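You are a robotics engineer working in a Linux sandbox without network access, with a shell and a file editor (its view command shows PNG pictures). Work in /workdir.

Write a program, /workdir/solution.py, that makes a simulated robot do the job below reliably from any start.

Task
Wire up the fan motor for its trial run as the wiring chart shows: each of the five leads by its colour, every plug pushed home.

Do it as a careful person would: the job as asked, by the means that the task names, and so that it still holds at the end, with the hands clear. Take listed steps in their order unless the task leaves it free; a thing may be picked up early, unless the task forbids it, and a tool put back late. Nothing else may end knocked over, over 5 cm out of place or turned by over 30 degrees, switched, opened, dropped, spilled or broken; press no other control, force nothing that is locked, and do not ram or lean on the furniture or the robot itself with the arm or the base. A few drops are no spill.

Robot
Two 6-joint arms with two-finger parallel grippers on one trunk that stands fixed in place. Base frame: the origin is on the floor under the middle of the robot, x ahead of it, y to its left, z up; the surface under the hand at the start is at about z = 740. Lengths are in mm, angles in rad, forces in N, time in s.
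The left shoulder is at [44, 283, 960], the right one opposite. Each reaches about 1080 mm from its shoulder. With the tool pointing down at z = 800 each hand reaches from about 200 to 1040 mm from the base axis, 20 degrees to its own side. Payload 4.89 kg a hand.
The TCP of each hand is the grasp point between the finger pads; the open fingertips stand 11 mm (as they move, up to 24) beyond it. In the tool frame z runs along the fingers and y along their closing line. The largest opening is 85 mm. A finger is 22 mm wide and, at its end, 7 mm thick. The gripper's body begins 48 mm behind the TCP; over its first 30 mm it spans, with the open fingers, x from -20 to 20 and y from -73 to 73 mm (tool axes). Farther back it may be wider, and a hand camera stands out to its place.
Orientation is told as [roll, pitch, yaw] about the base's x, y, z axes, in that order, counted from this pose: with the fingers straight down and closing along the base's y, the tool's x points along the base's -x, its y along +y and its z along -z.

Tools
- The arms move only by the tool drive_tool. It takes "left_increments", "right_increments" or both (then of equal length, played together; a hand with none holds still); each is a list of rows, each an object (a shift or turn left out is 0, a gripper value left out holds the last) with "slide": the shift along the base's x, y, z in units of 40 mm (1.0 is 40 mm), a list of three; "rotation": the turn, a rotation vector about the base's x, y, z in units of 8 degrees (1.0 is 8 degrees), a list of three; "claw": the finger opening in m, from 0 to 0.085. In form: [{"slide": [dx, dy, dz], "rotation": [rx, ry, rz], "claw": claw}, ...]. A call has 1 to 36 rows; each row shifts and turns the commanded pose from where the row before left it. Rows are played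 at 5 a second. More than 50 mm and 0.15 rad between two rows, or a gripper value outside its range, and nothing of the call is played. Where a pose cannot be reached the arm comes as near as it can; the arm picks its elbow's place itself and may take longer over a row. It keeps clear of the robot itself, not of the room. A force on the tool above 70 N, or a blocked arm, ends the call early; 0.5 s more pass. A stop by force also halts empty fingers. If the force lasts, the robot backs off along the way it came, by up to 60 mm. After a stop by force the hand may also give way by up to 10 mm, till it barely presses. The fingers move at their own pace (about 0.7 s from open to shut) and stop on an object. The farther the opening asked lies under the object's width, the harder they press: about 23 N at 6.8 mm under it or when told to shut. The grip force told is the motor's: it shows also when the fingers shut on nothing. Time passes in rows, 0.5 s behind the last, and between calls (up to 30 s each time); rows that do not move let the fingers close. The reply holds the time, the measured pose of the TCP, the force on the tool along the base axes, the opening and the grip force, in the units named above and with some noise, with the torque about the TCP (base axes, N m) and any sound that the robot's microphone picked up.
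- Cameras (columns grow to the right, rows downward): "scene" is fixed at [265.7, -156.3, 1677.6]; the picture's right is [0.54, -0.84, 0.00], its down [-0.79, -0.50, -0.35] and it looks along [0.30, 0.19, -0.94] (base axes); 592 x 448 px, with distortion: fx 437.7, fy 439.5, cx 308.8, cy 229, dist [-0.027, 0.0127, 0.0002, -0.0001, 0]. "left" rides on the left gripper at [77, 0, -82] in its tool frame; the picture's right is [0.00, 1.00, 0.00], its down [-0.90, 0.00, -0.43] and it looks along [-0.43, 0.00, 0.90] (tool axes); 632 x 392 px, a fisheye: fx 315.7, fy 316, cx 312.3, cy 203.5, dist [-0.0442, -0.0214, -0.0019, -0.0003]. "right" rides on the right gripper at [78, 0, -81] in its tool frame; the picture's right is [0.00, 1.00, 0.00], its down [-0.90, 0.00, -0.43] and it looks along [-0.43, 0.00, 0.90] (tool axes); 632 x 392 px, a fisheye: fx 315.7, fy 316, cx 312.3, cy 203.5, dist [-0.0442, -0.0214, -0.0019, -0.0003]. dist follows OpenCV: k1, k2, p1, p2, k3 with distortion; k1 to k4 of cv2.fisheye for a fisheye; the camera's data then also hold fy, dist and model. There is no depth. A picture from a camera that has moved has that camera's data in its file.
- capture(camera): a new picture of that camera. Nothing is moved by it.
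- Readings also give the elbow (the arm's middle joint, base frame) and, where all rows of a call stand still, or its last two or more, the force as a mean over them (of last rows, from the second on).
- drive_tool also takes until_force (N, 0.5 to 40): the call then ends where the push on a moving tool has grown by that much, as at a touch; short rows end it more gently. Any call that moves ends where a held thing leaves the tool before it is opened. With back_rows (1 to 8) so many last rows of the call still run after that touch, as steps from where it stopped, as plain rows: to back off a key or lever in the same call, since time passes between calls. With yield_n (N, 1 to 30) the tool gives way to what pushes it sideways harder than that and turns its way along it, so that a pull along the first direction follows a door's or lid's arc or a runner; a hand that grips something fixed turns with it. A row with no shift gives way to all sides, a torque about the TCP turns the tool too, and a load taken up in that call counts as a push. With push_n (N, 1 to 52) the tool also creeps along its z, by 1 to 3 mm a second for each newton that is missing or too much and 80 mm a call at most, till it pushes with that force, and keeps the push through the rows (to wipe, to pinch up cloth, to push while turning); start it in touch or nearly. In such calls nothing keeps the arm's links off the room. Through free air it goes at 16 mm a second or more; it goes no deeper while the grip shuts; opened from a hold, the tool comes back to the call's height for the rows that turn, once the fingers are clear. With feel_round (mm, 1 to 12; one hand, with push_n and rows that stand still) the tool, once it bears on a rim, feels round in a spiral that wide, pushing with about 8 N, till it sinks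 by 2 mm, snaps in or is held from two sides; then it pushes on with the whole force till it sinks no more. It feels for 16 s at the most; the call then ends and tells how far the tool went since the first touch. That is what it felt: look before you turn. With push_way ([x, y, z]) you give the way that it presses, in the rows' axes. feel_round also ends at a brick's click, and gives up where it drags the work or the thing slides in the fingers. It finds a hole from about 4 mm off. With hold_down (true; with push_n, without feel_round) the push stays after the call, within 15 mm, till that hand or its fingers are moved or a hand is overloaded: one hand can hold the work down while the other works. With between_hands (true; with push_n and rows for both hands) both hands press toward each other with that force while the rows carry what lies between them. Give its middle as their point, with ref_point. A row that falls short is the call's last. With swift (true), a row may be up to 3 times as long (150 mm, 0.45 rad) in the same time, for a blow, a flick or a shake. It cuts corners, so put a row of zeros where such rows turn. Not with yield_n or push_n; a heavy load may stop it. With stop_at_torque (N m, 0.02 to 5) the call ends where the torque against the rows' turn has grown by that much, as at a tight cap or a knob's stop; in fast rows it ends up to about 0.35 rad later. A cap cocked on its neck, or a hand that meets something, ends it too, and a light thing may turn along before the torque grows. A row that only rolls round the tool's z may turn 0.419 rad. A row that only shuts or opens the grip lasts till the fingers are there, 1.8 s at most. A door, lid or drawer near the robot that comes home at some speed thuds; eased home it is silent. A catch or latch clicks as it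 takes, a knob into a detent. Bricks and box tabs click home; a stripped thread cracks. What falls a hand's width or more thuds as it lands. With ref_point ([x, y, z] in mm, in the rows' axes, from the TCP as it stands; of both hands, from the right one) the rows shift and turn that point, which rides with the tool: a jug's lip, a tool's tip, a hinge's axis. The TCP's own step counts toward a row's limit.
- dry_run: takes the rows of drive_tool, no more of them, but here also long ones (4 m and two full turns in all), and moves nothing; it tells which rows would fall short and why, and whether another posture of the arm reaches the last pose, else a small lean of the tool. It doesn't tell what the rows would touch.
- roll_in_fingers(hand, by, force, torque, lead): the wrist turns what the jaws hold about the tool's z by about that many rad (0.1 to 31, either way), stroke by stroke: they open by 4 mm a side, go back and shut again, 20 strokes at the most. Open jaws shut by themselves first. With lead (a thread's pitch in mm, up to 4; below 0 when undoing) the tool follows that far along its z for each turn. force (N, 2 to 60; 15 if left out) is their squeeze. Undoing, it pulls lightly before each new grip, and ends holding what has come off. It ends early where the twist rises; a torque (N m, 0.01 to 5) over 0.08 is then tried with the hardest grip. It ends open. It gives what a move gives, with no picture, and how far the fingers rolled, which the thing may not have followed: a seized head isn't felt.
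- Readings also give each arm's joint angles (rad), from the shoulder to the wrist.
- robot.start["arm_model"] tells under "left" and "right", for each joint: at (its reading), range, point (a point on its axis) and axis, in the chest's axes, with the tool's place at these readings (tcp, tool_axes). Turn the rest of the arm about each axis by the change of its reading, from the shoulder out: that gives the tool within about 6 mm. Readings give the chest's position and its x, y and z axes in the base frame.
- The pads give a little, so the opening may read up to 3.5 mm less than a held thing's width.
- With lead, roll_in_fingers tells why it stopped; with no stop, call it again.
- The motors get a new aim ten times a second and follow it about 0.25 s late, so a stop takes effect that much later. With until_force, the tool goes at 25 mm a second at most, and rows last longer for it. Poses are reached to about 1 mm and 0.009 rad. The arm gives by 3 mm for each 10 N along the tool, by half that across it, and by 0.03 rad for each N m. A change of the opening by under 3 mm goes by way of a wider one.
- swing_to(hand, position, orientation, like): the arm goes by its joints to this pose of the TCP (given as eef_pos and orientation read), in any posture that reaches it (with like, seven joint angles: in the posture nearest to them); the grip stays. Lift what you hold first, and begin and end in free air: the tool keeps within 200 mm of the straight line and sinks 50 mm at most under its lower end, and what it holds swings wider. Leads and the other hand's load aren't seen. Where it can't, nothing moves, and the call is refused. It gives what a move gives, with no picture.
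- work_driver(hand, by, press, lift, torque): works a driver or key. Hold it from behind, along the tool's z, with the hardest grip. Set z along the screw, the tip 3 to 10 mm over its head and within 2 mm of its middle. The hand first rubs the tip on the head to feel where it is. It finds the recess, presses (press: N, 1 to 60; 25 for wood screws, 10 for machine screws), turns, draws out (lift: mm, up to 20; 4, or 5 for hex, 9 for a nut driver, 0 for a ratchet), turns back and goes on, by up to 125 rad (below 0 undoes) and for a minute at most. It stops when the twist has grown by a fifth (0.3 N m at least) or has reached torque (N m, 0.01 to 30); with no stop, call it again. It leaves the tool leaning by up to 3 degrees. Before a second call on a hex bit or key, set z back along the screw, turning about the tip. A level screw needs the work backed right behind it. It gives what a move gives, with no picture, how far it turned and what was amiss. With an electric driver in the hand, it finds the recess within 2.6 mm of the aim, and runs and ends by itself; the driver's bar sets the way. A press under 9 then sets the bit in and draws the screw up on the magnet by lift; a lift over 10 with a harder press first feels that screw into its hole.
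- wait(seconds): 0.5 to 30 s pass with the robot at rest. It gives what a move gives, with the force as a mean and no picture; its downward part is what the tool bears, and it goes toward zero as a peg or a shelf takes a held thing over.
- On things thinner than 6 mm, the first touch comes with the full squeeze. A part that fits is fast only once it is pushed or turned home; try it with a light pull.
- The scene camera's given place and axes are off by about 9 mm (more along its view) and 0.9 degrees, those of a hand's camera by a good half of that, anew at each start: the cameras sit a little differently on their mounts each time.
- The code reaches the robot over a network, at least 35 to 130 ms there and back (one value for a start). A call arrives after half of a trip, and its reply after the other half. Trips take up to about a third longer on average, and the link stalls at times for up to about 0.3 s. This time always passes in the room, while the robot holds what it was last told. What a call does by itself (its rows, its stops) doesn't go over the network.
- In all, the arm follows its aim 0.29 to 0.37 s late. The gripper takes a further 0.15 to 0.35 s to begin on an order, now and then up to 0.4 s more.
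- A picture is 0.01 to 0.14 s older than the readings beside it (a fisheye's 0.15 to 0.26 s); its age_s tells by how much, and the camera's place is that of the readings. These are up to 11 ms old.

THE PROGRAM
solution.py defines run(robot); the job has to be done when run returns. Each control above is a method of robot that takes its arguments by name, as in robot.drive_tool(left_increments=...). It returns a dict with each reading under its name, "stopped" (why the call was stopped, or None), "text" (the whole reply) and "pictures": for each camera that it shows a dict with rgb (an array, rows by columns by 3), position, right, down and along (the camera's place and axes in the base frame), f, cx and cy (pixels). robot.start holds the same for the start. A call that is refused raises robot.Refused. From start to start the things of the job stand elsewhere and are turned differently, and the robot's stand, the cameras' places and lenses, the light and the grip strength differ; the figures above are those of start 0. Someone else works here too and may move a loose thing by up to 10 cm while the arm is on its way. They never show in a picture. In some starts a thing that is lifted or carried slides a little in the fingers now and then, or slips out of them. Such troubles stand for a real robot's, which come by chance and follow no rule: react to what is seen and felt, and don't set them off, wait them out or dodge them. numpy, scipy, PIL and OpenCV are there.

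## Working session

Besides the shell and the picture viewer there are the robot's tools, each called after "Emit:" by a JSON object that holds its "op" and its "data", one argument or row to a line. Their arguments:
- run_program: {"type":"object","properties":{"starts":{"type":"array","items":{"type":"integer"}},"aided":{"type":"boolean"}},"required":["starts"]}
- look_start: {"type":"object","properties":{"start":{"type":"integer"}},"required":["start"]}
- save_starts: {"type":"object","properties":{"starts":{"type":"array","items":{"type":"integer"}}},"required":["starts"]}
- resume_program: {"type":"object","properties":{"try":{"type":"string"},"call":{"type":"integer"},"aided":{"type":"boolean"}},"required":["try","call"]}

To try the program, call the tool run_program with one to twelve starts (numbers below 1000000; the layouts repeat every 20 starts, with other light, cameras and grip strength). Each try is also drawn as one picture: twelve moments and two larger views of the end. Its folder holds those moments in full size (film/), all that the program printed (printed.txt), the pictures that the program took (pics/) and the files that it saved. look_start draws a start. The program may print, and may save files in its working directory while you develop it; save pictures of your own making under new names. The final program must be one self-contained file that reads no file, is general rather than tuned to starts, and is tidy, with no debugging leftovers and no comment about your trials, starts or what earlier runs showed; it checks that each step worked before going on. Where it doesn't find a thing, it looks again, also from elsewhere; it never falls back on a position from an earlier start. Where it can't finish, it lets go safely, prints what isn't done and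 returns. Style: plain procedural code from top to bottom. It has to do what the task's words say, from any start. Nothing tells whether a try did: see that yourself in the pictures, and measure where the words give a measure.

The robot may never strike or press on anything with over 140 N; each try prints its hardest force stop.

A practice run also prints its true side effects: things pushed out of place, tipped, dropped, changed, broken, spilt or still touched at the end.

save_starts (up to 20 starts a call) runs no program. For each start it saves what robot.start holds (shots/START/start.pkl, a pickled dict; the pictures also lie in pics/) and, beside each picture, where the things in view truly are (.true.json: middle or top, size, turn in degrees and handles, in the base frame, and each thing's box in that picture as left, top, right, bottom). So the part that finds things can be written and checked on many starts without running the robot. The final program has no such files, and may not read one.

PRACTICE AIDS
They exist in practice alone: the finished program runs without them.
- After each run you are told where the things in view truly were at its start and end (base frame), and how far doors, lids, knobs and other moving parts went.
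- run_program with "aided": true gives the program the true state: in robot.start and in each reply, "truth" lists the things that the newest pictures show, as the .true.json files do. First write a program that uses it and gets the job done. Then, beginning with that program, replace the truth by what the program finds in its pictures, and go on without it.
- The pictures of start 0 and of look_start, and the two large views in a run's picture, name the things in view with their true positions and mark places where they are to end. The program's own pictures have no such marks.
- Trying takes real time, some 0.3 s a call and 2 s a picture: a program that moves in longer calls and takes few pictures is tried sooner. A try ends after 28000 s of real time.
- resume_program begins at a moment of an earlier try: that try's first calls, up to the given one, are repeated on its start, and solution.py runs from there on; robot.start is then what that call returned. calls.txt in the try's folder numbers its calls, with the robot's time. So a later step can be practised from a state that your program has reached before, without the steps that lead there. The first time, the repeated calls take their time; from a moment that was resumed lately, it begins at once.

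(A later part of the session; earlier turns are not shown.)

```bash
cd /workdir && ls && cat src/a_head.py && cat src/c_see.py
```

```text
__pycache__
ba.py
cam.py
devlib.py
mont.py
pics
runs
shots
sock.py
solution.py
src
start0
t1.py
t2.py
t3.py
v
"""Wire up the fan motor: plug the five leads into the sockets that the wiring chart gives them.

Each lead is taken by one plug and lifted clear of the others. Its far end is laid on the empty
part of the bench and the held plug is pushed home; then the far plug is fetched and pushed home.
Lengths are in mm, angles in rad, forces in N.
"""
import itertools
from types import SimpleNamespace

import cv2
import numpy as np
from scipy import ndimage
from scipy.optimize import least_squares
from scipy.spatial.transform import Rotation

# The sockets from left to right, and the chart's leads between them.
SOCKETS = ["regulator IN", "regulator OUT", "supply LIVE", "supply NEUT", "motor LIVE",
           "motor NEUT", "motor RUN", "motor START", "capacitor A", "capacitor B"]
WIRING = {"red": (0, 2), "yellow": (1, 4), "black": (3, 5), "blue": (6, 8), "white": (7, 9)}

# Sizes of the terminal boxes and the leads.
SOCKET_Y = 264.0 - np.cumsum([0, 52, 72, 52, 72, 52, 52, 52, 72, 52])
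SOCKET_Z = 42.0
BENCH_Z = 740.0
PLUG_RADIUS, PLUG_BODY, PIN, CABLE = 6.5, 30.0, 18.0, 345.0

# The hands.
SIDE = {"left": 1, "right": -1}
FINGERTIP = 24.0
FINGER_THICKNESS = 7.0
REACH = 905.0
WRIST_TURN = 2.95
UP = np.array([0.0, 0.0, 1.0])


class Mishap(Exception):
    """A step did not work; the hand lets go and the job goes on from a new look."""


def heading(angle):
    return np.array([np.cos(angle), np.sin(angle), 0.0])


def wrap(angle):
    return (angle + np.pi) % (2 * np.pi) - np.pi


def ramp(value, low, high):
    return np.clip((value - low) / (high - low), 0.0, 1.0)


def on_bench(job, x, y, z):
    """The base-frame point x behind the boxes' fronts, y left of their middle, z over the bench."""
    return job.origin + x * heading(job.yaw) + y * heading(job.yaw + np.pi / 2) + z * UP


def from_bench(job, point):
    """The reverse of on_bench."""
    axes = np.array([heading(job.yaw), heading(job.yaw + np.pi / 2), UP])
    return (point - job.origin) @ axes.T


def socket_place(job, socket):
    return on_bench(job, 0.0, SOCKET_Y[socket], SOCKET_Z)


# ---------------------------------------------------------------- pictures

def make_view(picture, mount):
    """A picture with its camera's place and axes, corrected for how it sits on its mount."""
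    axes = np.array([picture["right"], picture["down"], picture["along"]], float)
    return SimpleNamespace(
        picture=picture, place=np.asarray(picture["position"]) + mount[:3] @ axes,
        axes=Rotation.from_rotvec(mount[3:] / 100).as_matrix() @ axes)


def project(view, points):
    """The pixels at which base-frame points appear."""
    picture = view.picture
    x, y, z = np.moveaxis((points - view.place) @ view.axes.T, -1, 0)
    k = picture.get("dist", np.zeros(5))
    if picture.get("model") == "fisheye":
        radius = np.maximum(np.hypot(x, y), 1e-9)
        angle = np.minimum(np.arctan2(radius, z), 1.3)
        scale = angle * np.polyval([k[3], k[2], k[1], k[0], 1], angle ** 2) / radius
    else:
        z = np.maximum(z, 1e-3)
        scale = np.polyval([k[4], k[1], k[0], 1], np.minimum((x * x + y * y) / z ** 2, 4)) / z
    return np.stack([picture["f"] * x * scale + picture["cx"],
                     picture.get("fy", picture["f"]) * y * scale + picture["cy"]], -1)


def sample(view, image, points):
    """The image's values at base-frame points; 0 outside the picture."""
    pixels = project(view, points).astype(np.float32).reshape(len(points), -1, 2)
    values = cv2.remap(image, pixels[..., 0], pixels[..., 1], cv2.INTER_LINEAR)
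    return values.reshape(points.shape[:-1] + image.shape[2:])


def grid(centre, first_axis, first, second_axis, second):
    return centre + first[:, None, None] * first_axis + second[None, :, None] * second_axis


def free_pixels(view):
    """Where the picture shows the room: inside the lens circle and short of the fingertips."""
    rgb = view.picture["rgb"]
    lit = ndimage.binary_erosion(cv2.blur(rgb.max(2), (9, 9)) > 12, iterations=8, border_value=1)
    tips = view.tcp + view.tool @ [14.0, 0.0, FINGERTIP + 2 - max(0.0, view.opening - 45) / 4]
    lit[int(project(view, tips)[1]):] = False
    return lit


def classify(job, view):
    """Adds maps (0 to 1) of each lead's colour and of all that is not bench to the view.

    Colours are taken relative to the wood, which cancels the light and the camera's cast.
    """
    view.free = free_pixels(view).astype(np.float32)
    log_rgb = np.log(cv2.GaussianBlur(view.picture["rgb"].astype(np.float32), (0, 0), 0.6) + 4)
    bench = grid(on_bench(job, 0, 0, 0), heading(job.yaw), np.arange(-480.0, -10, 3),
                 heading(job.yaw + np.pi / 2), np.arange(-370.0, 370, 3))
    near = np.linalg.norm((bench - view.place)[..., :2], axis=-1) < view.place[2] - job.origin[2]
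    wood = sample(view, log_rgb, bench)[near & (sample(view, view.free, bench) > 0.99)]
    if len(wood) < 100:
        wood = log_rgb[view.free > 0]
    relative = log_rgb - np.median(wood, 0)
    light = relative.mean(2)
    red, blue = relative[..., 0] - relative[..., 1], relative[..., 2] - relative[..., 1]
    grey = ramp(blue - red, 0.10, 0.20) * ramp(blue - red, 0.75, 0.55) * ramp(red, 0.08, 0.0)
    view.colours = {
        "red": ramp(red, 0.30, 0.62),
        "yellow": ramp(-blue, 0.18, 0.45) * ramp(red, 0.42, 0.28),
        "blue": ramp(blue - red, 0.55, 0.95) * ramp(blue, 0.25, 0.45),
        "white": grey * ramp(light, 0.10, 0.35),
        "black": grey * ramp(light, -0.05, -0.45),
    }
    view.clutter = np.maximum(np.max(list(view.colours.values()), 0),
                              ramp(np.hypot(red, blue), 0.16, 0.30))


# ---------------------------------------------------------------- sockets

def brightness(view):
    return np.log(view.picture["rgb"].max(2).astype(np.float32) + 6)


def dark_discs(view):
    """Places at socket height, as x + iy, where an upright dark disc of a socket's size shows."""
    points = grid((BENCH_Z + SOCKET_Z) * UP, heading(0), np.arange(500.0, 1000, 1.5),
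                  heading(np.pi / 2), np.arange(-480.0, 480, 1.5))
    image = brightness(view)
    ring = [np.array([0, np.cos(a), np.sin(a)]) for a in np.arange(8) * np.pi / 4]
    inside = np.sort([sample(view, image, points + 5.3 * way) for way in ring], 0)[-2]
    around = np.sort([sample(view, image, points + 12.0 * way) for way in ring], 0)[1]
    contrast = cv2.GaussianBlur(around - inside, (0, 0), 1.0)
    peaks = (contrast == ndimage.maximum_filter(contrast, 15)) & (contrast > 0.15)
    best = points[peaks][np.argsort(-contrast[peaks])[:20]]
    return best[:, 0] + 1j * best[:, 1]


def match_socket_row(view):
    """Rough places of the ten sockets and the yaw of their row, or None."""
    discs = dark_discs(view)
    best, found = 6.5, None
    for one, other in itertools.permutations(discs, 2):
        for a, b in itertools.combinations(range(len(SOCKETS)), 2):
            turn = (one - other) / (1j * (SOCKET_Y[a] - SOCKET_Y[b]))
            if b - a < 3 or abs(abs(turn) - 1) > 0.15 or abs(np.angle(turn)) > 0.45:
                continue
            row = one + turn * 1j * (SOCKET_Y - SOCKET_Y[a])
            score = ramp(np.abs(row[:, None] - discs).min(1), 9, 3).sum()
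            if score > best:
                places = np.stack([row.real, row.imag, np.full(len(row), BENCH_Z + SOCKET_Z)], 1)
                best, found = score, (places, np.angle(turn))
    return found


def socket_pixels(view, places, yaw, reach):
    """The pixel of the middle of each empty socket that shows within reach of its place."""
    step, left, image = 0.25, heading(yaw + np.pi / 2), brightness(view)
    span = np.arange(-12, 12.1, step)
    disc = ramp(np.hypot(span[:, None], span), 7.1, 8.6).astype(np.float32)
    span = np.arange(-12 - reach, 12.1 + reach, step)
    found = {}
    for socket, place in enumerate(places):
        ray = place - view.place
        if ray @ heading(yaw) < 0.4 * np.linalg.norm(ray):
            continue
        patch = sample(view, image, grid(place, UP, span, left, span))
        match = cv2.matchTemplate(patch, disc, cv2.TM_CCOEFF_NORMED)
        i, j = np.unravel_index(match.argmax(), match.shape)
        if match[i, j] > 0.75 and 0 < min(i, j) and max(i, j) < len(match) - 1:
            up, over = [step * (index + (a - c) / (2 * (a - 2 * b + c))) - reach for index, (a, b, c)
                        in ((i, match[i - 1:i + 2, j]), (j, match[i, j - 1:j + 2]))]
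            found[socket] = project(view, place + up * UP + over * left)
    return found


def adjust(job, sightings):
    """Fits the socket row and both camera mounts to all sightings; gives the error in pixels."""
    def apply(values):
        job.origin, job.yaw = values[:3], values[3] / 100
        job.mount = {"left": values[4:10], "right": values[10:]}

    def errors(values):
        apply(values)
        terms = [values[4:] * np.tile([0.04, 0.04, 0.04, 0.25, 0.25, 0.25], 2)]
        for hand, picture, pixels in sightings:
            places = np.array([socket_place(job, socket) for socket in pixels])
            seen = project(make_view(picture, job.mount[hand]), places)
            terms.append((seen - list(pixels.values())).ravel())
        return np.concatenate(terms)

    guess = np.r_[job.origin, job.yaw * 100, job.mount["left"], job.mount["right"]]
    fit = least_squares(errors, guess, loss="soft_l1", f_scale=0.5)
    apply(fit.x)
    return np.median(np.abs(fit.fun[12:]))


# ---------------------------------------------------------------- plugs

def patch(along, across):
    """Sample points of a rectangle in a plug's own axes, as along + i across."""
    return (np.linspace(*along)[:, None] + 1j * np.linspace(*across)).ravel()


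def mirrored(points):
    return np.r_[points, points.conj()]


BODY = patch((-14, 14, 9), (-5, 5, 5))
FLANKS = mirrored(patch((-13, 13, 7), (8.5, 11, 2)))
ENDS = mirrored(np.r_[patch((-22, -17, 4), (5.5, 7.5, 2)), patch((17, 22, 4), (4.5, 6.5, 2))])
TAIL = patch((-30, -17, 6), (0, 0, 1))


def map_values(image, points):
    """The values of a map with one cell per mm at points given as row + i column."""
    return ndimage.map_coordinates(image, [points.real, points.imag], order=1)


def fit_plug(image, centre):
    """The best fit of a plug's outline near a cell of a colour map: score, middle, direction."""
    angle = 0.0
    for shift, swing, turns in ((9.0, np.pi, 25), (2.5, 0.2, 7), (0.9, 0.06, 7)):
        centres = centre + patch((-shift, shift, 7), (-shift, shift, 7))
        angles = angle + np.linspace(-swing, swing, turns)
        body, flanks, ends, tail = [
            map_values(image, centres[:, None, None] + np.exp(1j * angles)[:, None] * part).mean(2)
            for part in (BODY, FLANKS, ENDS, TAIL)]
        score = body - 0.6 * flanks - 0.6 * ends + 0.15 * (tail - 1)
        i, j = np.unravel_index(score.argmax(), score.shape)
        centre, angle = centres[i], angles[j]
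    arcs = np.arange(18.0, 52, 2)[:, None] * np.exp(1j * np.linspace(-1, 1, 41) * 0.45)
    arcs[:6] = np.abs(arcs[:6]) + 1j * np.linspace(-1.5, 1.5, 41)
    ahead, behind = [map_values(image, centre + way * np.exp(1j * angle) * arcs).max(1).mean()
                     for way in (1, -1)]
    return score[i, j], centre, angle + np.pi * (ahead > behind)


def room_beside(view, colour, place, yaw):
    """How far from a plug's axis the bench is free for a finger, to its left and to its right."""
    across = np.arange(0, 30.1, 0.5)
    others = np.max([image for name, image in view.colours.items() if name != colour], 0)
    room = []
    for way in (1, -1):
        points = grid(place, heading(yaw + way * np.pi / 2), across,
                      heading(yaw), np.arange(-15.0, 12))
        blocked = np.where(across[:, None] > 9.5, sample(view, view.clutter, points) > 0.6, False)
        hits = np.flatnonzero(blocked.sum(1) >= 3)
        room.append(across[hits[0]] if len(hits) else across[-1])
    return room


def find_plugs(job, view):
    """The plugs that lie loose on the bench in a classified view."""
    ahead, left = heading(job.yaw), heading(job.yaw + np.pi / 2)
    half = min(400.0, 1.1 * (view.place[2] - job.origin[2]))
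    corner = from_bench(job, view.place)[:2] - half
    span = np.arange(2 * half)
    points = grid(on_bench(job, *corner, PLUG_RADIUS), ahead, span, left, span)
    usable = sample(view, view.free, points) > 0.99
    usable &= (corner[0] + span < -2)[:, None] | (np.abs(corner[1] + span) > 310)
    inner = ndimage.binary_erosion(usable, iterations=12)
    disc = cv2.getStructuringElement(cv2.MORPH_ELLIPSE, (9, 9)).astype(np.float32)
    plugs = []
    for colour in WIRING:
        image = sample(view, view.colours[colour], points) * usable
        thick = cv2.filter2D(image, -1, disc / disc.sum()) > 0.72
        labels, _ = ndimage.label(thick)
        for label, box in enumerate(ndimage.find_objects(labels), 1):
            cells = np.argwhere(labels[box] == label) + [box[0].start, box[1].start]
            if not 12 < len(cells) < 1200:
                continue
            score, centre, angle = fit_plug(image, complex(*cells.mean(0)))
            place = on_bench(job, corner[0] + centre.real, corner[1] + centre.imag, PLUG_RADIUS)
            if score > 0.3 and map_values(inner, np.array([centre]))[0]:
                yaw = wrap(job.yaw + angle)
                plugs.append(SimpleNamespace(colour=colour, place=place, yaw=yaw, score=score,
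                                             room=room_beside(view, colour, place, yaw)))
    return plugs
```

```bash
cd /workdir && cat devlib.py && cat t3.py && cat solution.py && cat mont.py && ls runs runs/004_start0 runs/005_start0 runs/003_start0
```

```text
import numpy as np, pickle, time
from scipy.spatial.transform import Rotation as Rot
def rot_of(o): return Rot.from_euler('xyz',o)
LOG=open('log.txt','w',buffering=1)
def log(*a): print(*a,file=LOG)
class Dev:
    def __init__(s,robot):
        s.r=robot; s.last=robot.start; s.n=0; s.truth=robot.start.get('truth')
        s.cmd={h:(s.pos(h),s.ori(h)) for h in ('left','right')}
    def pos(s,h): return np.array(s.last[h+'_eef_pos'],float)
    def ori(s,h): return rot_of(s.last[h+'_orientation'])
    def go(s,h,p=None,rpy=None,claw=None,step=40,hold=0,tag='',**kw):
        p0,r0=s.cmd[h]
        p1=p0 if p is None else np.array(p,float); r1=r0 if rpy is None else (rpy if isinstance(rpy,Rot) else rot_of(rpy))
        d=p1-p0; rv=(r1*r0.inv()).as_rotvec()
        n=int(max(1,np.ceil(np.linalg.norm(d)/step),np.ceil(np.linalg.norm(rv)/0.12)))
        row={'slide':list(d/n/40),'rotation':list(np.degrees(rv)/n/8)}
        if claw is not None: row['claw']=claw/1000
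        rows=[dict(row) for _ in range(n)]+[{'slide':[0,0,0]} for _ in range(hold)]
        while rows:
            s.last=s.r.drive_tool(**{h+'_increments':rows[:36]},**kw); rows=rows[36:]
            if s.last['stopped']: break
        s.cmd[h]=(p1,r1)
        s.show(h,tag,p1)
        if s.last['stopped']: s.cmd[h]=(s.pos(h),r1)
        return s.last
    def show(s,h,tag='',p1=None):
        l=s.last
        extra=[x for x in l['text'].split('\n') if not x.startswith(('left','right','t:','chest'))]
        log(f"{l['t']} {tag} {h[0]} p={l[h+'_eef_pos']} e={np.round(s.pos(h)-p1,1) if p1 is not None else ''} o={l[h+'_orientation']} F={l[h+'_contact_force']} w={l[h+'_grip_width']} g={l[h+'_finger_force']} {l['stopped'] or ''} {extra or ''}")
    def cap(s,c,name=None):
        r=s.r.capture(camera=c); s.truth=r.get('truth')
        if name: pickle.dump((dict(s.last),dict(r)),open(f'{name}.pkl','wb'))
        return r
    def plugs(s,col):
        o=[t for t in s.truth if t['name']==col+' plug']
        log('   truth',col,[(t['centre'],t['yaw'],t['tilt']) for t in o])
        return o
import sys,json,pickle,time
exec(open('src/a_head.py').read()+open('src/c_see.py').read())
np.set_printoptions(precision=1,suppress=True,linewidth=200)
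def mk(l,p,h,m):
    v=make_view(p,m); v.tcp=np.array(l[h+'_eef_pos']); v.opening=l[h+'_grip_width']
    v.tool=Rotation.from_euler('xyz',l[h+'_orientation']).as_matrix()@np.diag([-1,1,-1.]); return v
def truth(i):
    th={}
    for c in ['scene','left','right']:
        for t in json.load(open(f'shots/{i}/pics/000_{c}.true.json'))['things']: th[(t['name'],tuple(t['centre']))]=t
    return list(th.values())
def check(job,v,T,tag,tol,stats):
    t0=time.time(); classify(job,v); P=find_plugs(job,v); dt=time.time()-t0
    used=set()
    for t in T:
        if 'plug' not in t['name']: continue
        a=np.radians(t['yaw']+90); c=np.array(t['centre'])+[0,0,.5]-4*heading(a)
        m=[k for k,p in enumerate(P) if p.colour==t['name'].split()[0] and np.linalg.norm(p.place-c)<tol]
        vis=all(sample(v,v.free,(c+s*heading(a))[None])[0]>.99 for s in (-25,25)) and np.abs(c-v.place)[:2].max()<1.0*(v.place[2]-740)
        if m:
            p=P[m[0]]; used|=set(m); e=p.place-c
            stats.append((list(WIRING).index(p.colour),p.score,e@heading(a),e@heading(a+np.pi/2),np.degrees(wrap(p.yaw-a)),min(p.room),len(m)))
            if abs(wrap(p.yaw-a))>.2: print(tag,'YAW',t['name'],t['centre'],np.degrees(wrap(p.yaw-a)),p.score)
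        elif vis: print(tag,'MISS',t['name'],t['centre'],'cam',v.place)
    for k,p in enumerate(P):
        if k not in used: print(tag,'FALSE',p.colour,p.place,round(p.score,2))
    return dt
def report(stats):
    s=np.array(stats)
    for k,c in enumerate(WIRING):
        q=s[s[:,0]==k]; print(c,len(q),'score',np.round(np.percentile(q[:,1],[0,10,50])*100),'along %.1f+-%.1f across %.1f+-%.1f yaw %.1f+-%.1f'%(q[:,2].mean(),q[:,2].std(),q[:,3].mean(),q[:,3].std(),np.median(q[:,4]),np.percentile(np.abs(q[:,4]),90)),'room',np.percentile(q[:,5],[0,10,50]),'dups',(q[:,6]>1).sum())
if __name__=='__main__':
    stats=[]
    for i in range(20):
        s=pickle.load(open(f'shots/{i}/start.pkl','rb')); T=truth(i)
        for h in SIDE:
            job=SimpleNamespace(origin=np.array([{1:770,11:770,15:770,17:770,18:770,14:820}.get(i,720),0,740.]),yaw=0.)
            dt=check(job,mk(s,s['pictures'][h],h,np.zeros(6)),T,f'{i}{h}',22,stats)
    report(stats); print(dt); stats=[]
    for i in (0,7,8,14,17,18):
        job=SimpleNamespace(mount={h:np.zeros(6) for h in SIDE},origin=None); sight=[]; D={}; t0=time.time()
        for h in SIDE:
            for k in range(5):
                l,c=pickle.load(open(f'runs/003_start{i}/{h}{k}.pkl','rb')); D[h,k]=(l,c['pictures'][h])
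                v=mk(*D[h,k],h,job.mount[h])
                if k==0:
                    places,yaw=match_socket_row(v)
                    if job.origin is None: job.origin,job.yaw=places.mean(0)-SOCKET_Z*UP,yaw
                else: places=[socket_place(job,j) for j in range(10)]
                px=socket_pixels(v,places,job.yaw,8)
                if px: sight.append((h,v.picture,px)); e=adjust(job,sight)
        print(i,job.origin,round(job.yaw,4),job.mount,round(e,2),round(time.time()-t0,1))
        for (h,k),(l,p) in D.items():
            if k>=3: check(job,mk(l,p,h,job.mount[h]),truth(i),f'{i}{h}{k}',8,stats)
    report(stats)
import sys, os, time
sys.path.insert(0,'/workdir')
from devlib import *
SY=270-np.array([0,52,124,176,248,300,352,404,476,528.])
def run(robot):
    d=Dev(robot); h='left'
    t0=time.time()
    d.go('right',[450,-420,1050],[0,0,0])
    def see(*cols):
        d.cap('scene')
        for c in cols: d.plugs(c)
        log('     lead',[(t['centre'],t['top_z']) for t in d.truth if t['name']==cols[0]+' lead'])
    def pick(c,yaw):
        u=np.array([np.cos(yaw),np.sin(yaw),0]); R=rot_of([0,0,yaw])
        p=np.array([c[0],c[1],765])+u*(11-17)
        d.go(h,p+[0,0,60],rot_of([0,0,yaw/2]),claw=24)
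        d.go(h,p+[0,0,50],R,claw=24,hold=2,tag='above')
        d.go(h,p,R,step=15,hold=1,tag='down')
        d.go(h,claw=0,hold=2,tag='shut')
        return p
    def insert(k):
        home=np.array([703,SY[k],800.5])
        d.go(h,home+[-30,0,0],[0,0,0],step=20,hold=1,tag='pre')
        d.go(h,home+[12,0,0],step=3,tag='in',until_force=16)
        d.go(h,claw=24,hold=2,tag='open')
        d.go(h,home+[-20,0,120],hold=1,tag='up')
    p=pick((632,139),np.radians(6))
    for z in (100,200,300,380,440):
        d.go(h,[600,139,765+z],[0,0,0],step=25,hold=2,tag='lift'); see('red','white')
    d.go(h,[460,230,765+440],step=25,hold=5,tag='back'); see('red')
    for x,z in ((470,350),(520,290),(580,220),(630,140),(665,60)):
        d.go(h,[x,230+40*(x-460)/205,765+z],step=20,hold=2,tag='lay'); see('red')
    insert(0); see('red','black','white')
    P=[t for t in d.plugs('red') if t['centre'][2]<760][0]
    yaw=np.radians((P['yaw']+90)%360-360)
    log('yaw',yaw)
    p=pick(P['centre'],yaw); d.cap(h)
    d.go(h,p+[0,0,80],step=20,tag='lift')
    y0=p[1]
    for f in (.25,.5,.75,1):
        d.go(h,[p[0]+(640-p[0])*f**1.3,y0+(SY[2]-y0)*f-90*np.sin(np.pi*f),845],[0,0,yaw*(1-f)],step=25,tag='arc'); see('red')
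    insert(2)
    d.go(h,[550,300,1000],[0,0,0]); see('red','black','white')
    print('real',time.time()-t0)
import sys, cv2, numpy as np
# mont.py out cols scale files...
out,cols,sc=sys.argv[1],int(sys.argv[2]),float(sys.argv[3])
ims=[]
for f in sys.argv[4:]:
    im=cv2.resize(cv2.imread(f),None,fx=sc,fy=sc,interpolation=cv2.INTER_CUBIC if sc>=1 else cv2.INTER_AREA)
    cv2.putText(im,f.split('/')[-1][:-4],(3,14),0,0.5,(255,0,255),1)
    ims.append(im)
h=max(i.shape[0] for i in ims); w=max(i.shape[1] for i in ims)
ims=[cv2.copyMakeBorder(i,0,h-i.shape[0],0,w-i.shape[1],cv2.BORDER_CONSTANT) for i in ims]
while len(ims)%cols: ims.append(np.zeros_like(ims[0]))
cv2.imwrite(out,np.vstack([np.hstack(ims[k:k+cols]) for k in range(0,len(ims),cols)]))
runs:
002_start0
003_start0
003_start14
003_start17
003_start18
003_start7
003_start8
004_start0
005_start0

runs/003_start0:
calls.txt
film
film.png
left0.pkl
left1.pkl
left2.pkl
left3.pkl
left4.pkl
pics
printed.txt
right0.pkl
right1.pkl
right2.pkl
right3.pkl
right4.pkl
solution.py

runs/004_start0:
calls.txt
down0.pkl
down2.pkl
film
film.png
in0.pkl
in2.pkl
lift0.pkl
lift2.pkl
log.txt
open0.pkl
open2.pkl
pics
pre0.pkl
pre2.pkl
printed.txt
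shut0.pkl
shut2.pkl
solution.py
up0.pkl
up2.pkl

runs/005_start0:
calls.txt
film
film.png
log.txt
pics
printed.txt
solution.py
```

View /workdir/start0/pics/000_scene.png

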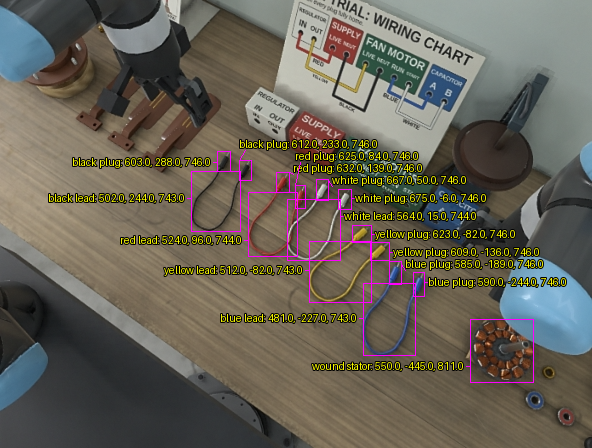

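```bash
cd /workdir && ls runs/003_start7/pics runs/004_start0/pics && python3 mont.py v/a.png 2 1.3 runs/003_start7/pics/*left* | head; cat runs/005_start0/log.txt | cut -c1-260 | head -70
```

```text
runs/003_start7/pics:
000_left.json
000_left.png
000_right.json
000_right.png
000_scene.json
000_scene.png
003_left.json
003_left.png
006_left.json
006_left.png
008_left.json
008_left.png
011_left.json
011_left.png
013_left.json
013_left.png
018_right.json
018_right.png
021_right.json
021_right.png
023_right.json
023_right.png
026_right.json
026_right.png
028_right.json
028_right.png

runs/004_start0/pics:
000_left.json
000_left.png
000_right.json
000_right.png
000_scene.json
000_scene.png
003_left.json
003_left.png
006_left.json
006_left.png
008_left.json
008_left.png
012_left.json
012_left.png
027_left.json
027_left.png
029_left.json
029_left.png
032_left.json
032_left.png
033_scene.json
033_scene.png
036_left.json
036_left.png
039_left.json
039_left.png
041_left.json
041_left.png
044_left.json
044_left.png
059_left.json
059_left.png
062_left.json
062_left.png
064_left.json
064_left.png
065_scene.json
065_scene.png
067_scene.json
067_scene.png
1.8  r p=[449.3, -420.1, 1049.0] e=[-0.7 -0.1 -1. ] o=[0.003, -0.001, 0.0] F=[0.9, -0.2, 0.2] w=84.9 g=0.0  
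4.5  l p=[625.7, 138.0, 823.7] e=[-0.3 -0.4 -1.3] o=[0.0, 0.002, 0.047] F=[0.1, 1.1, -0.1] w=23.9 g=0.0  
5.8 above l p=[625.5, 138.3, 814.5] e=[-0.5 -0.1 -0.5] o=[0.0, 0.0, 0.101] F=[-0.4, -0.3, -1.1] w=23.9 g=0.0  
7.6 down l p=[626.2, 138.7, 764.5] e=[ 0.2  0.3 -0.5] o=[0.0, 0.0, 0.101] F=[0.2, -0.2, 0.4] w=23.9 g=0.1  
9.4 shut l p=[626.2, 138.7, 764.5] e=[ 0.2  0.3 -0.5] o=[0.0, 0.0, 0.101] F=[-0.2, 0.3, -0.4] w=12.8 g=22.9  
11.5 lift l p=[598.7, 139.1, 863.7] e=[-1.3  0.1 -1.3] o=[-0.002, 0.0, -0.002] F=[0.5, -0.2, 0.6] w=12.8 g=23.0  
   truth red [([604.0, 139.0, 846.0], -90.0, 90), ([626.0, 82.0, 747.0], -77.0, 90)]
   truth white [([667.0, 50.0, 746.0], -86.0, 90), ([675.0, -6.0, 746.0], -86.0, 90)]
     lead [([514.0, 94.0, 782.0], 846.0)]
13.6 lift l p=[599.4, 138.9, 964.2] e=[-0.6 -0.1 -0.8] o=[-0.002, 0.0, -0.002] F=[-0.2, -1.1, 0.0] w=12.8 g=23.1  
   truth red [([605.0, 139.0, 946.0], -90.0, 90), ([631.0, 79.0, 748.0], -90.0, 85)]
   truth white [([667.0, 48.0, 747.0], -94.0, 89), ([675.0, -6.0, 746.0], -91.0, 90)]
     lead [([524.0, 105.0, 834.0], 947.0)]
15.7 lift l p=[599.8, 138.4, 1063.8] e=[-0.2 -0.6 -1.2] o=[-0.002, 0.0, -0.002] F=[0.6, 0.7, -0.8] w=12.8 g=22.3  
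   truth red [([605.0, 138.0, 1046.0], -90.0, 90), ([631.0, 75.0, 753.0], 95.0, 65)]
   truth white [([670.0, 49.0, 749.0], -119.0, 74), ([674.0, -7.0, 747.0], -102.0, 90)]
     lead [([551.0, 126.0, 903.0], 1046.0)]
17.7 lift l p=[600.2, 138.4, 1144.8] e=[ 0.2 -0.6 -0.2] o=[-0.002, 0.0, -0.002] F=[-0.3, 0.0, -1.2] w=12.8 g=23.0  
   truth red [([606.0, 138.0, 1128.0], -90.0, 93), ([618.0, 106.0, 794.0], 100.0, 19)]
   truth white [([671.0, 55.0, 746.0], -110.0, 90), ([674.0, -5.0, 746.0], -110.0, 90)]
     lead [([568.0, 139.0, 977.0], 1126.0)]
19.6 lift l p=[599.7, 139.1, 1205.4] e=[-0.3  0.1  0.4] o=[-0.002, 0.0, -0.002] F=[-0.3, 0.4, -0.5] w=12.8 g=22.3  
   truth red [([605.0, 139.0, 1188.0], -90.0, 93), ([459.0, 160.0, 857.0], 85.0, 12)]
   truth white [([671.0, 55.0, 746.0], -110.0, 90), ([674.0, -5.0, 746.0], -110.0, 90)]
     lead [([510.0, 160.0, 1045.0], 1187.0)]
22.8 back l p=[460.1, 229.1, 1204.4] e=[ 0.1 -0.9 -0.6] o=[-0.002, 0.0, -0.002] F=[-0.3, -0.3, -0.5] w=12.8 g=22.6  
   truth red [([465.0, 229.0, 1187.0], -90.0, 93), ([388.0, 199.0, 844.0], 95.0, 3)]
     lead [([396.0, 229.0, 1036.0], 1186.0)]
25.1 lay l p=[470.2, 232.1, 1114.7] e=[ 0.2  0.1 -0.3] o=[-0.002, 0.0, -0.002] F=[0.1, 0.8, 0.1] w=12.8 g=23.2  
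   truth red [([476.0, 232.0, 1098.0], -90.0, 93), ([347.0, 209.0, 768.0], 90.0, 15)]
     lead [([389.0, 242.0, 953.0], 1096.0)]
27.1 lay l p=[519.6, 241.8, 1054.0] e=[-0.4  0.1 -1. ] o=[-0.002, 0.0, -0.002] F=[0.0, 0.3, 0.4] w=12.8 g=22.4  
   truth red [([525.0, 242.0, 1037.0], -90.0, 93), ([360.0, 218.0, 758.0], 80.0, 55)]
     lead [([443.0, 270.0, 902.0], 1036.0)]
29.4 lay l p=[579.2, 253.7, 984.3] e=[-0.8  0.3 -0.7] o=[-0.002, 0.0, -0.002] F=[0.2, -0.3, 0.1] w=12.8 g=23.3  
   truth red [([585.0, 253.0, 967.0], -90.0, 93), ([361.0, 216.0, 749.0], 70.0, 77)]
     lead [([485.0, 272.0, 842.0], 966.0)]
31.6 lay l p=[630.2, 263.6, 904.4] e=[ 0.2  0.4 -0.6] o=[-0.002, 0.0, -0.002] F=[-0.3, -0.3, -1.2] w=12.8 g=22.6  
   truth red [([636.0, 263.0, 887.0], -90.0, 93), ([362.0, 218.0, 747.0], 27.0, 88)]
     lead [([509.0, 281.0, 794.0], 886.0)]
33.9 lay l p=[665.3, 270.0, 824.1] e=[ 0.3  0.  -0.9] o=[-0.002, 0.0, -0.002] F=[0.1, 0.7, 0.1] w=12.8 g=22.8  
   truth red [([671.0, 270.0, 807.0], -90.0, 93), ([368.0, 206.0, 746.0], 108.0, 90)]
     lead [([515.0, 287.0, 758.0], 806.0)]
35.4 pre l p=[672.8, 270.4, 800.3] e=[-0.2  0.4 -0.2] o=[-0.002, 0.0, -0.002] F=[-0.4, 0.5, -0.3] w=12.8 g=22.7  
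38.5 in l p=[703.4, 270.0, 798.2] e=[-11.6   0.   -2.3] o=[-0.004, 0.005, -0.002] F=[10.2, -0.7, -4.3] w=12.8 g=22.9 stopped in row 13 (left hand): the force on the tool changed by as much as was asked; the commanded pose now lies on the row's line, as far alo
40.9 open l p=[703.5, 270.0, 798.4] e=[0.1 0.  0.2] o=[-0.003, 0.009, -0.002] F=[-0.6, -1.0, -0.6] w=23.8 g=0.0  
42.7 up l p=[678.9, 269.5, 922.5] e=[-4.1 -0.5  2. ] o=[0.002, 0.002, 0.0] F=[0.0, -0.3, -0.3] w=23.8 g=0.1  
   truth red [([709.0, 270.0, 782.0], -90.0, 91), ([368.0, 206.0, 747.0], 112.0, 90)]
   truth black [([603.0, 288.0, 746.0], -81.0, 90), ([612.0, 233.0, 746.0], -81.0, 90)]
   truth white [([671.0, 55.0, 746.0], -110.0, 90), ([674.0, -5.0, 746.0], -110.0, 90)]
     lead [([532.0, 281.0, 751.0], 781.0)]
   truth red [([709.0, 270.0, 782.0], -90.0, 91), ([368.0, 206.0, 747.0], 112.0, 90)]
yaw -2.7576202181510405
45.9  l p=[369.8, 208.7, 825.9] e=[-3.8  0.5  0.9] o=[0.002, -0.002, -1.375] F=[0.3, -0.4, -0.1] w=23.8 g=0.0  
49.5 above l p=[370.0, 208.4, 816.7] e=[-3.6  0.2  1.7] o=[-0.002, -0.002, -2.752] F=[-1.2, 0.0, 0.4] w=23.8 g=0.1  
51.3 down l p=[369.6, 208.5, 767.0] e=[-4.   0.3  2. ] o=[-0.002, -0.002, -2.752] F=[-0.6, 0.3, -0.3] w=23.8 g=0.0  
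53.0 shut l p=[369.5, 208.5, 767.0] e=[-4.1  0.3  2. ] o=[0.0, -0.002, -2.758] F=[-0.4, 0.0, 0.5] w=12.8 g=22.3  
54.7 lift l p=[369.9, 209.0, 846.4] e=[-3.7  0.8  1.4] o=[-0.002, -0.003, -2.758] F=[-0.1, -0.9, -0.6] w=12.8 g=22.9  
56.6 arc l p=[414.7, 128.7, 847.0] e=[-2.8 -0.3  2. ] o=[0.0, 0.0, -2.07] F=[0.7, -0.3, 0.4] w=12.8 g=23.0  
   truth red [([709.0, 270.0, 782.0], -90.0, 91), ([414.0, 127.0, 827.0], 151.0, 89)]
     lead [([533.0, 247.0, 781.0], 827.0)]
58.7 arc l p=[478.3, 87.2, 846.7] e=[-3.5  0.1  1.7] o=[-0.002, 0.0, -1.384] F=[0.9, -0.2, 0.2] w=13.3 g=22.6  
   truth red [([709.0, 270.0, 782.0], -90.0, 91), ([479.0, 85.0, 827.0], -170.0, 89)]
     lead [([541.0, 227.0, 780.0], 827.0)]
60.8 arc l p=[553.2, 98.4, 846.9] e=[-3.7  0.5  1.9] o=[-0.002, 0.002, -0.695] F=[0.0, -0.1, -0.4] w=13.3 g=22.9  
   truth red [([709.0, 270.0, 782.0], -90.0, 91), ([555.0, 97.0, 827.0], -130.0, 89)]
     lead [([555.0, 221.0, 775.0], 827.0)]
62.9 arc l p=[636.3, 145.4, 847.0] e=[-3.7 -0.6  2. ] o=[0.004, 0.0, -0.005] F=[0.7, 0.3, -1.0] w=13.3 g=23.0  
   truth red [([709.0, 270.0, 782.0], -90.0, 91), ([638.0, 146.0, 827.0], -91.0, 89)]
     lead [([578.0, 217.0, 772.0], 827.0)]Traceback (most recent call last):
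  File "/workdir/mont.py", line 6, in <module>
    im=cv2.resize(cv2.imread(f),None,fx=sc,fy=sc,interpolation=cv2.INTER_CUBIC if sc>=1 else cv2.INTER_AREA)
cv2.error: OpenCV(4.12.0) /io/opencv/modules/imgproc/src/resize.cpp:4208: error: (-215:Assertion failed) !ssize.empty() in function 'resize'
```

```bash
cd /workdir && python3 mont.py v/a.png 3 1.0 runs/003_start7/pics/*left*.png runs/003_start18/pics/*right*.png
```

```text
(no output)
```

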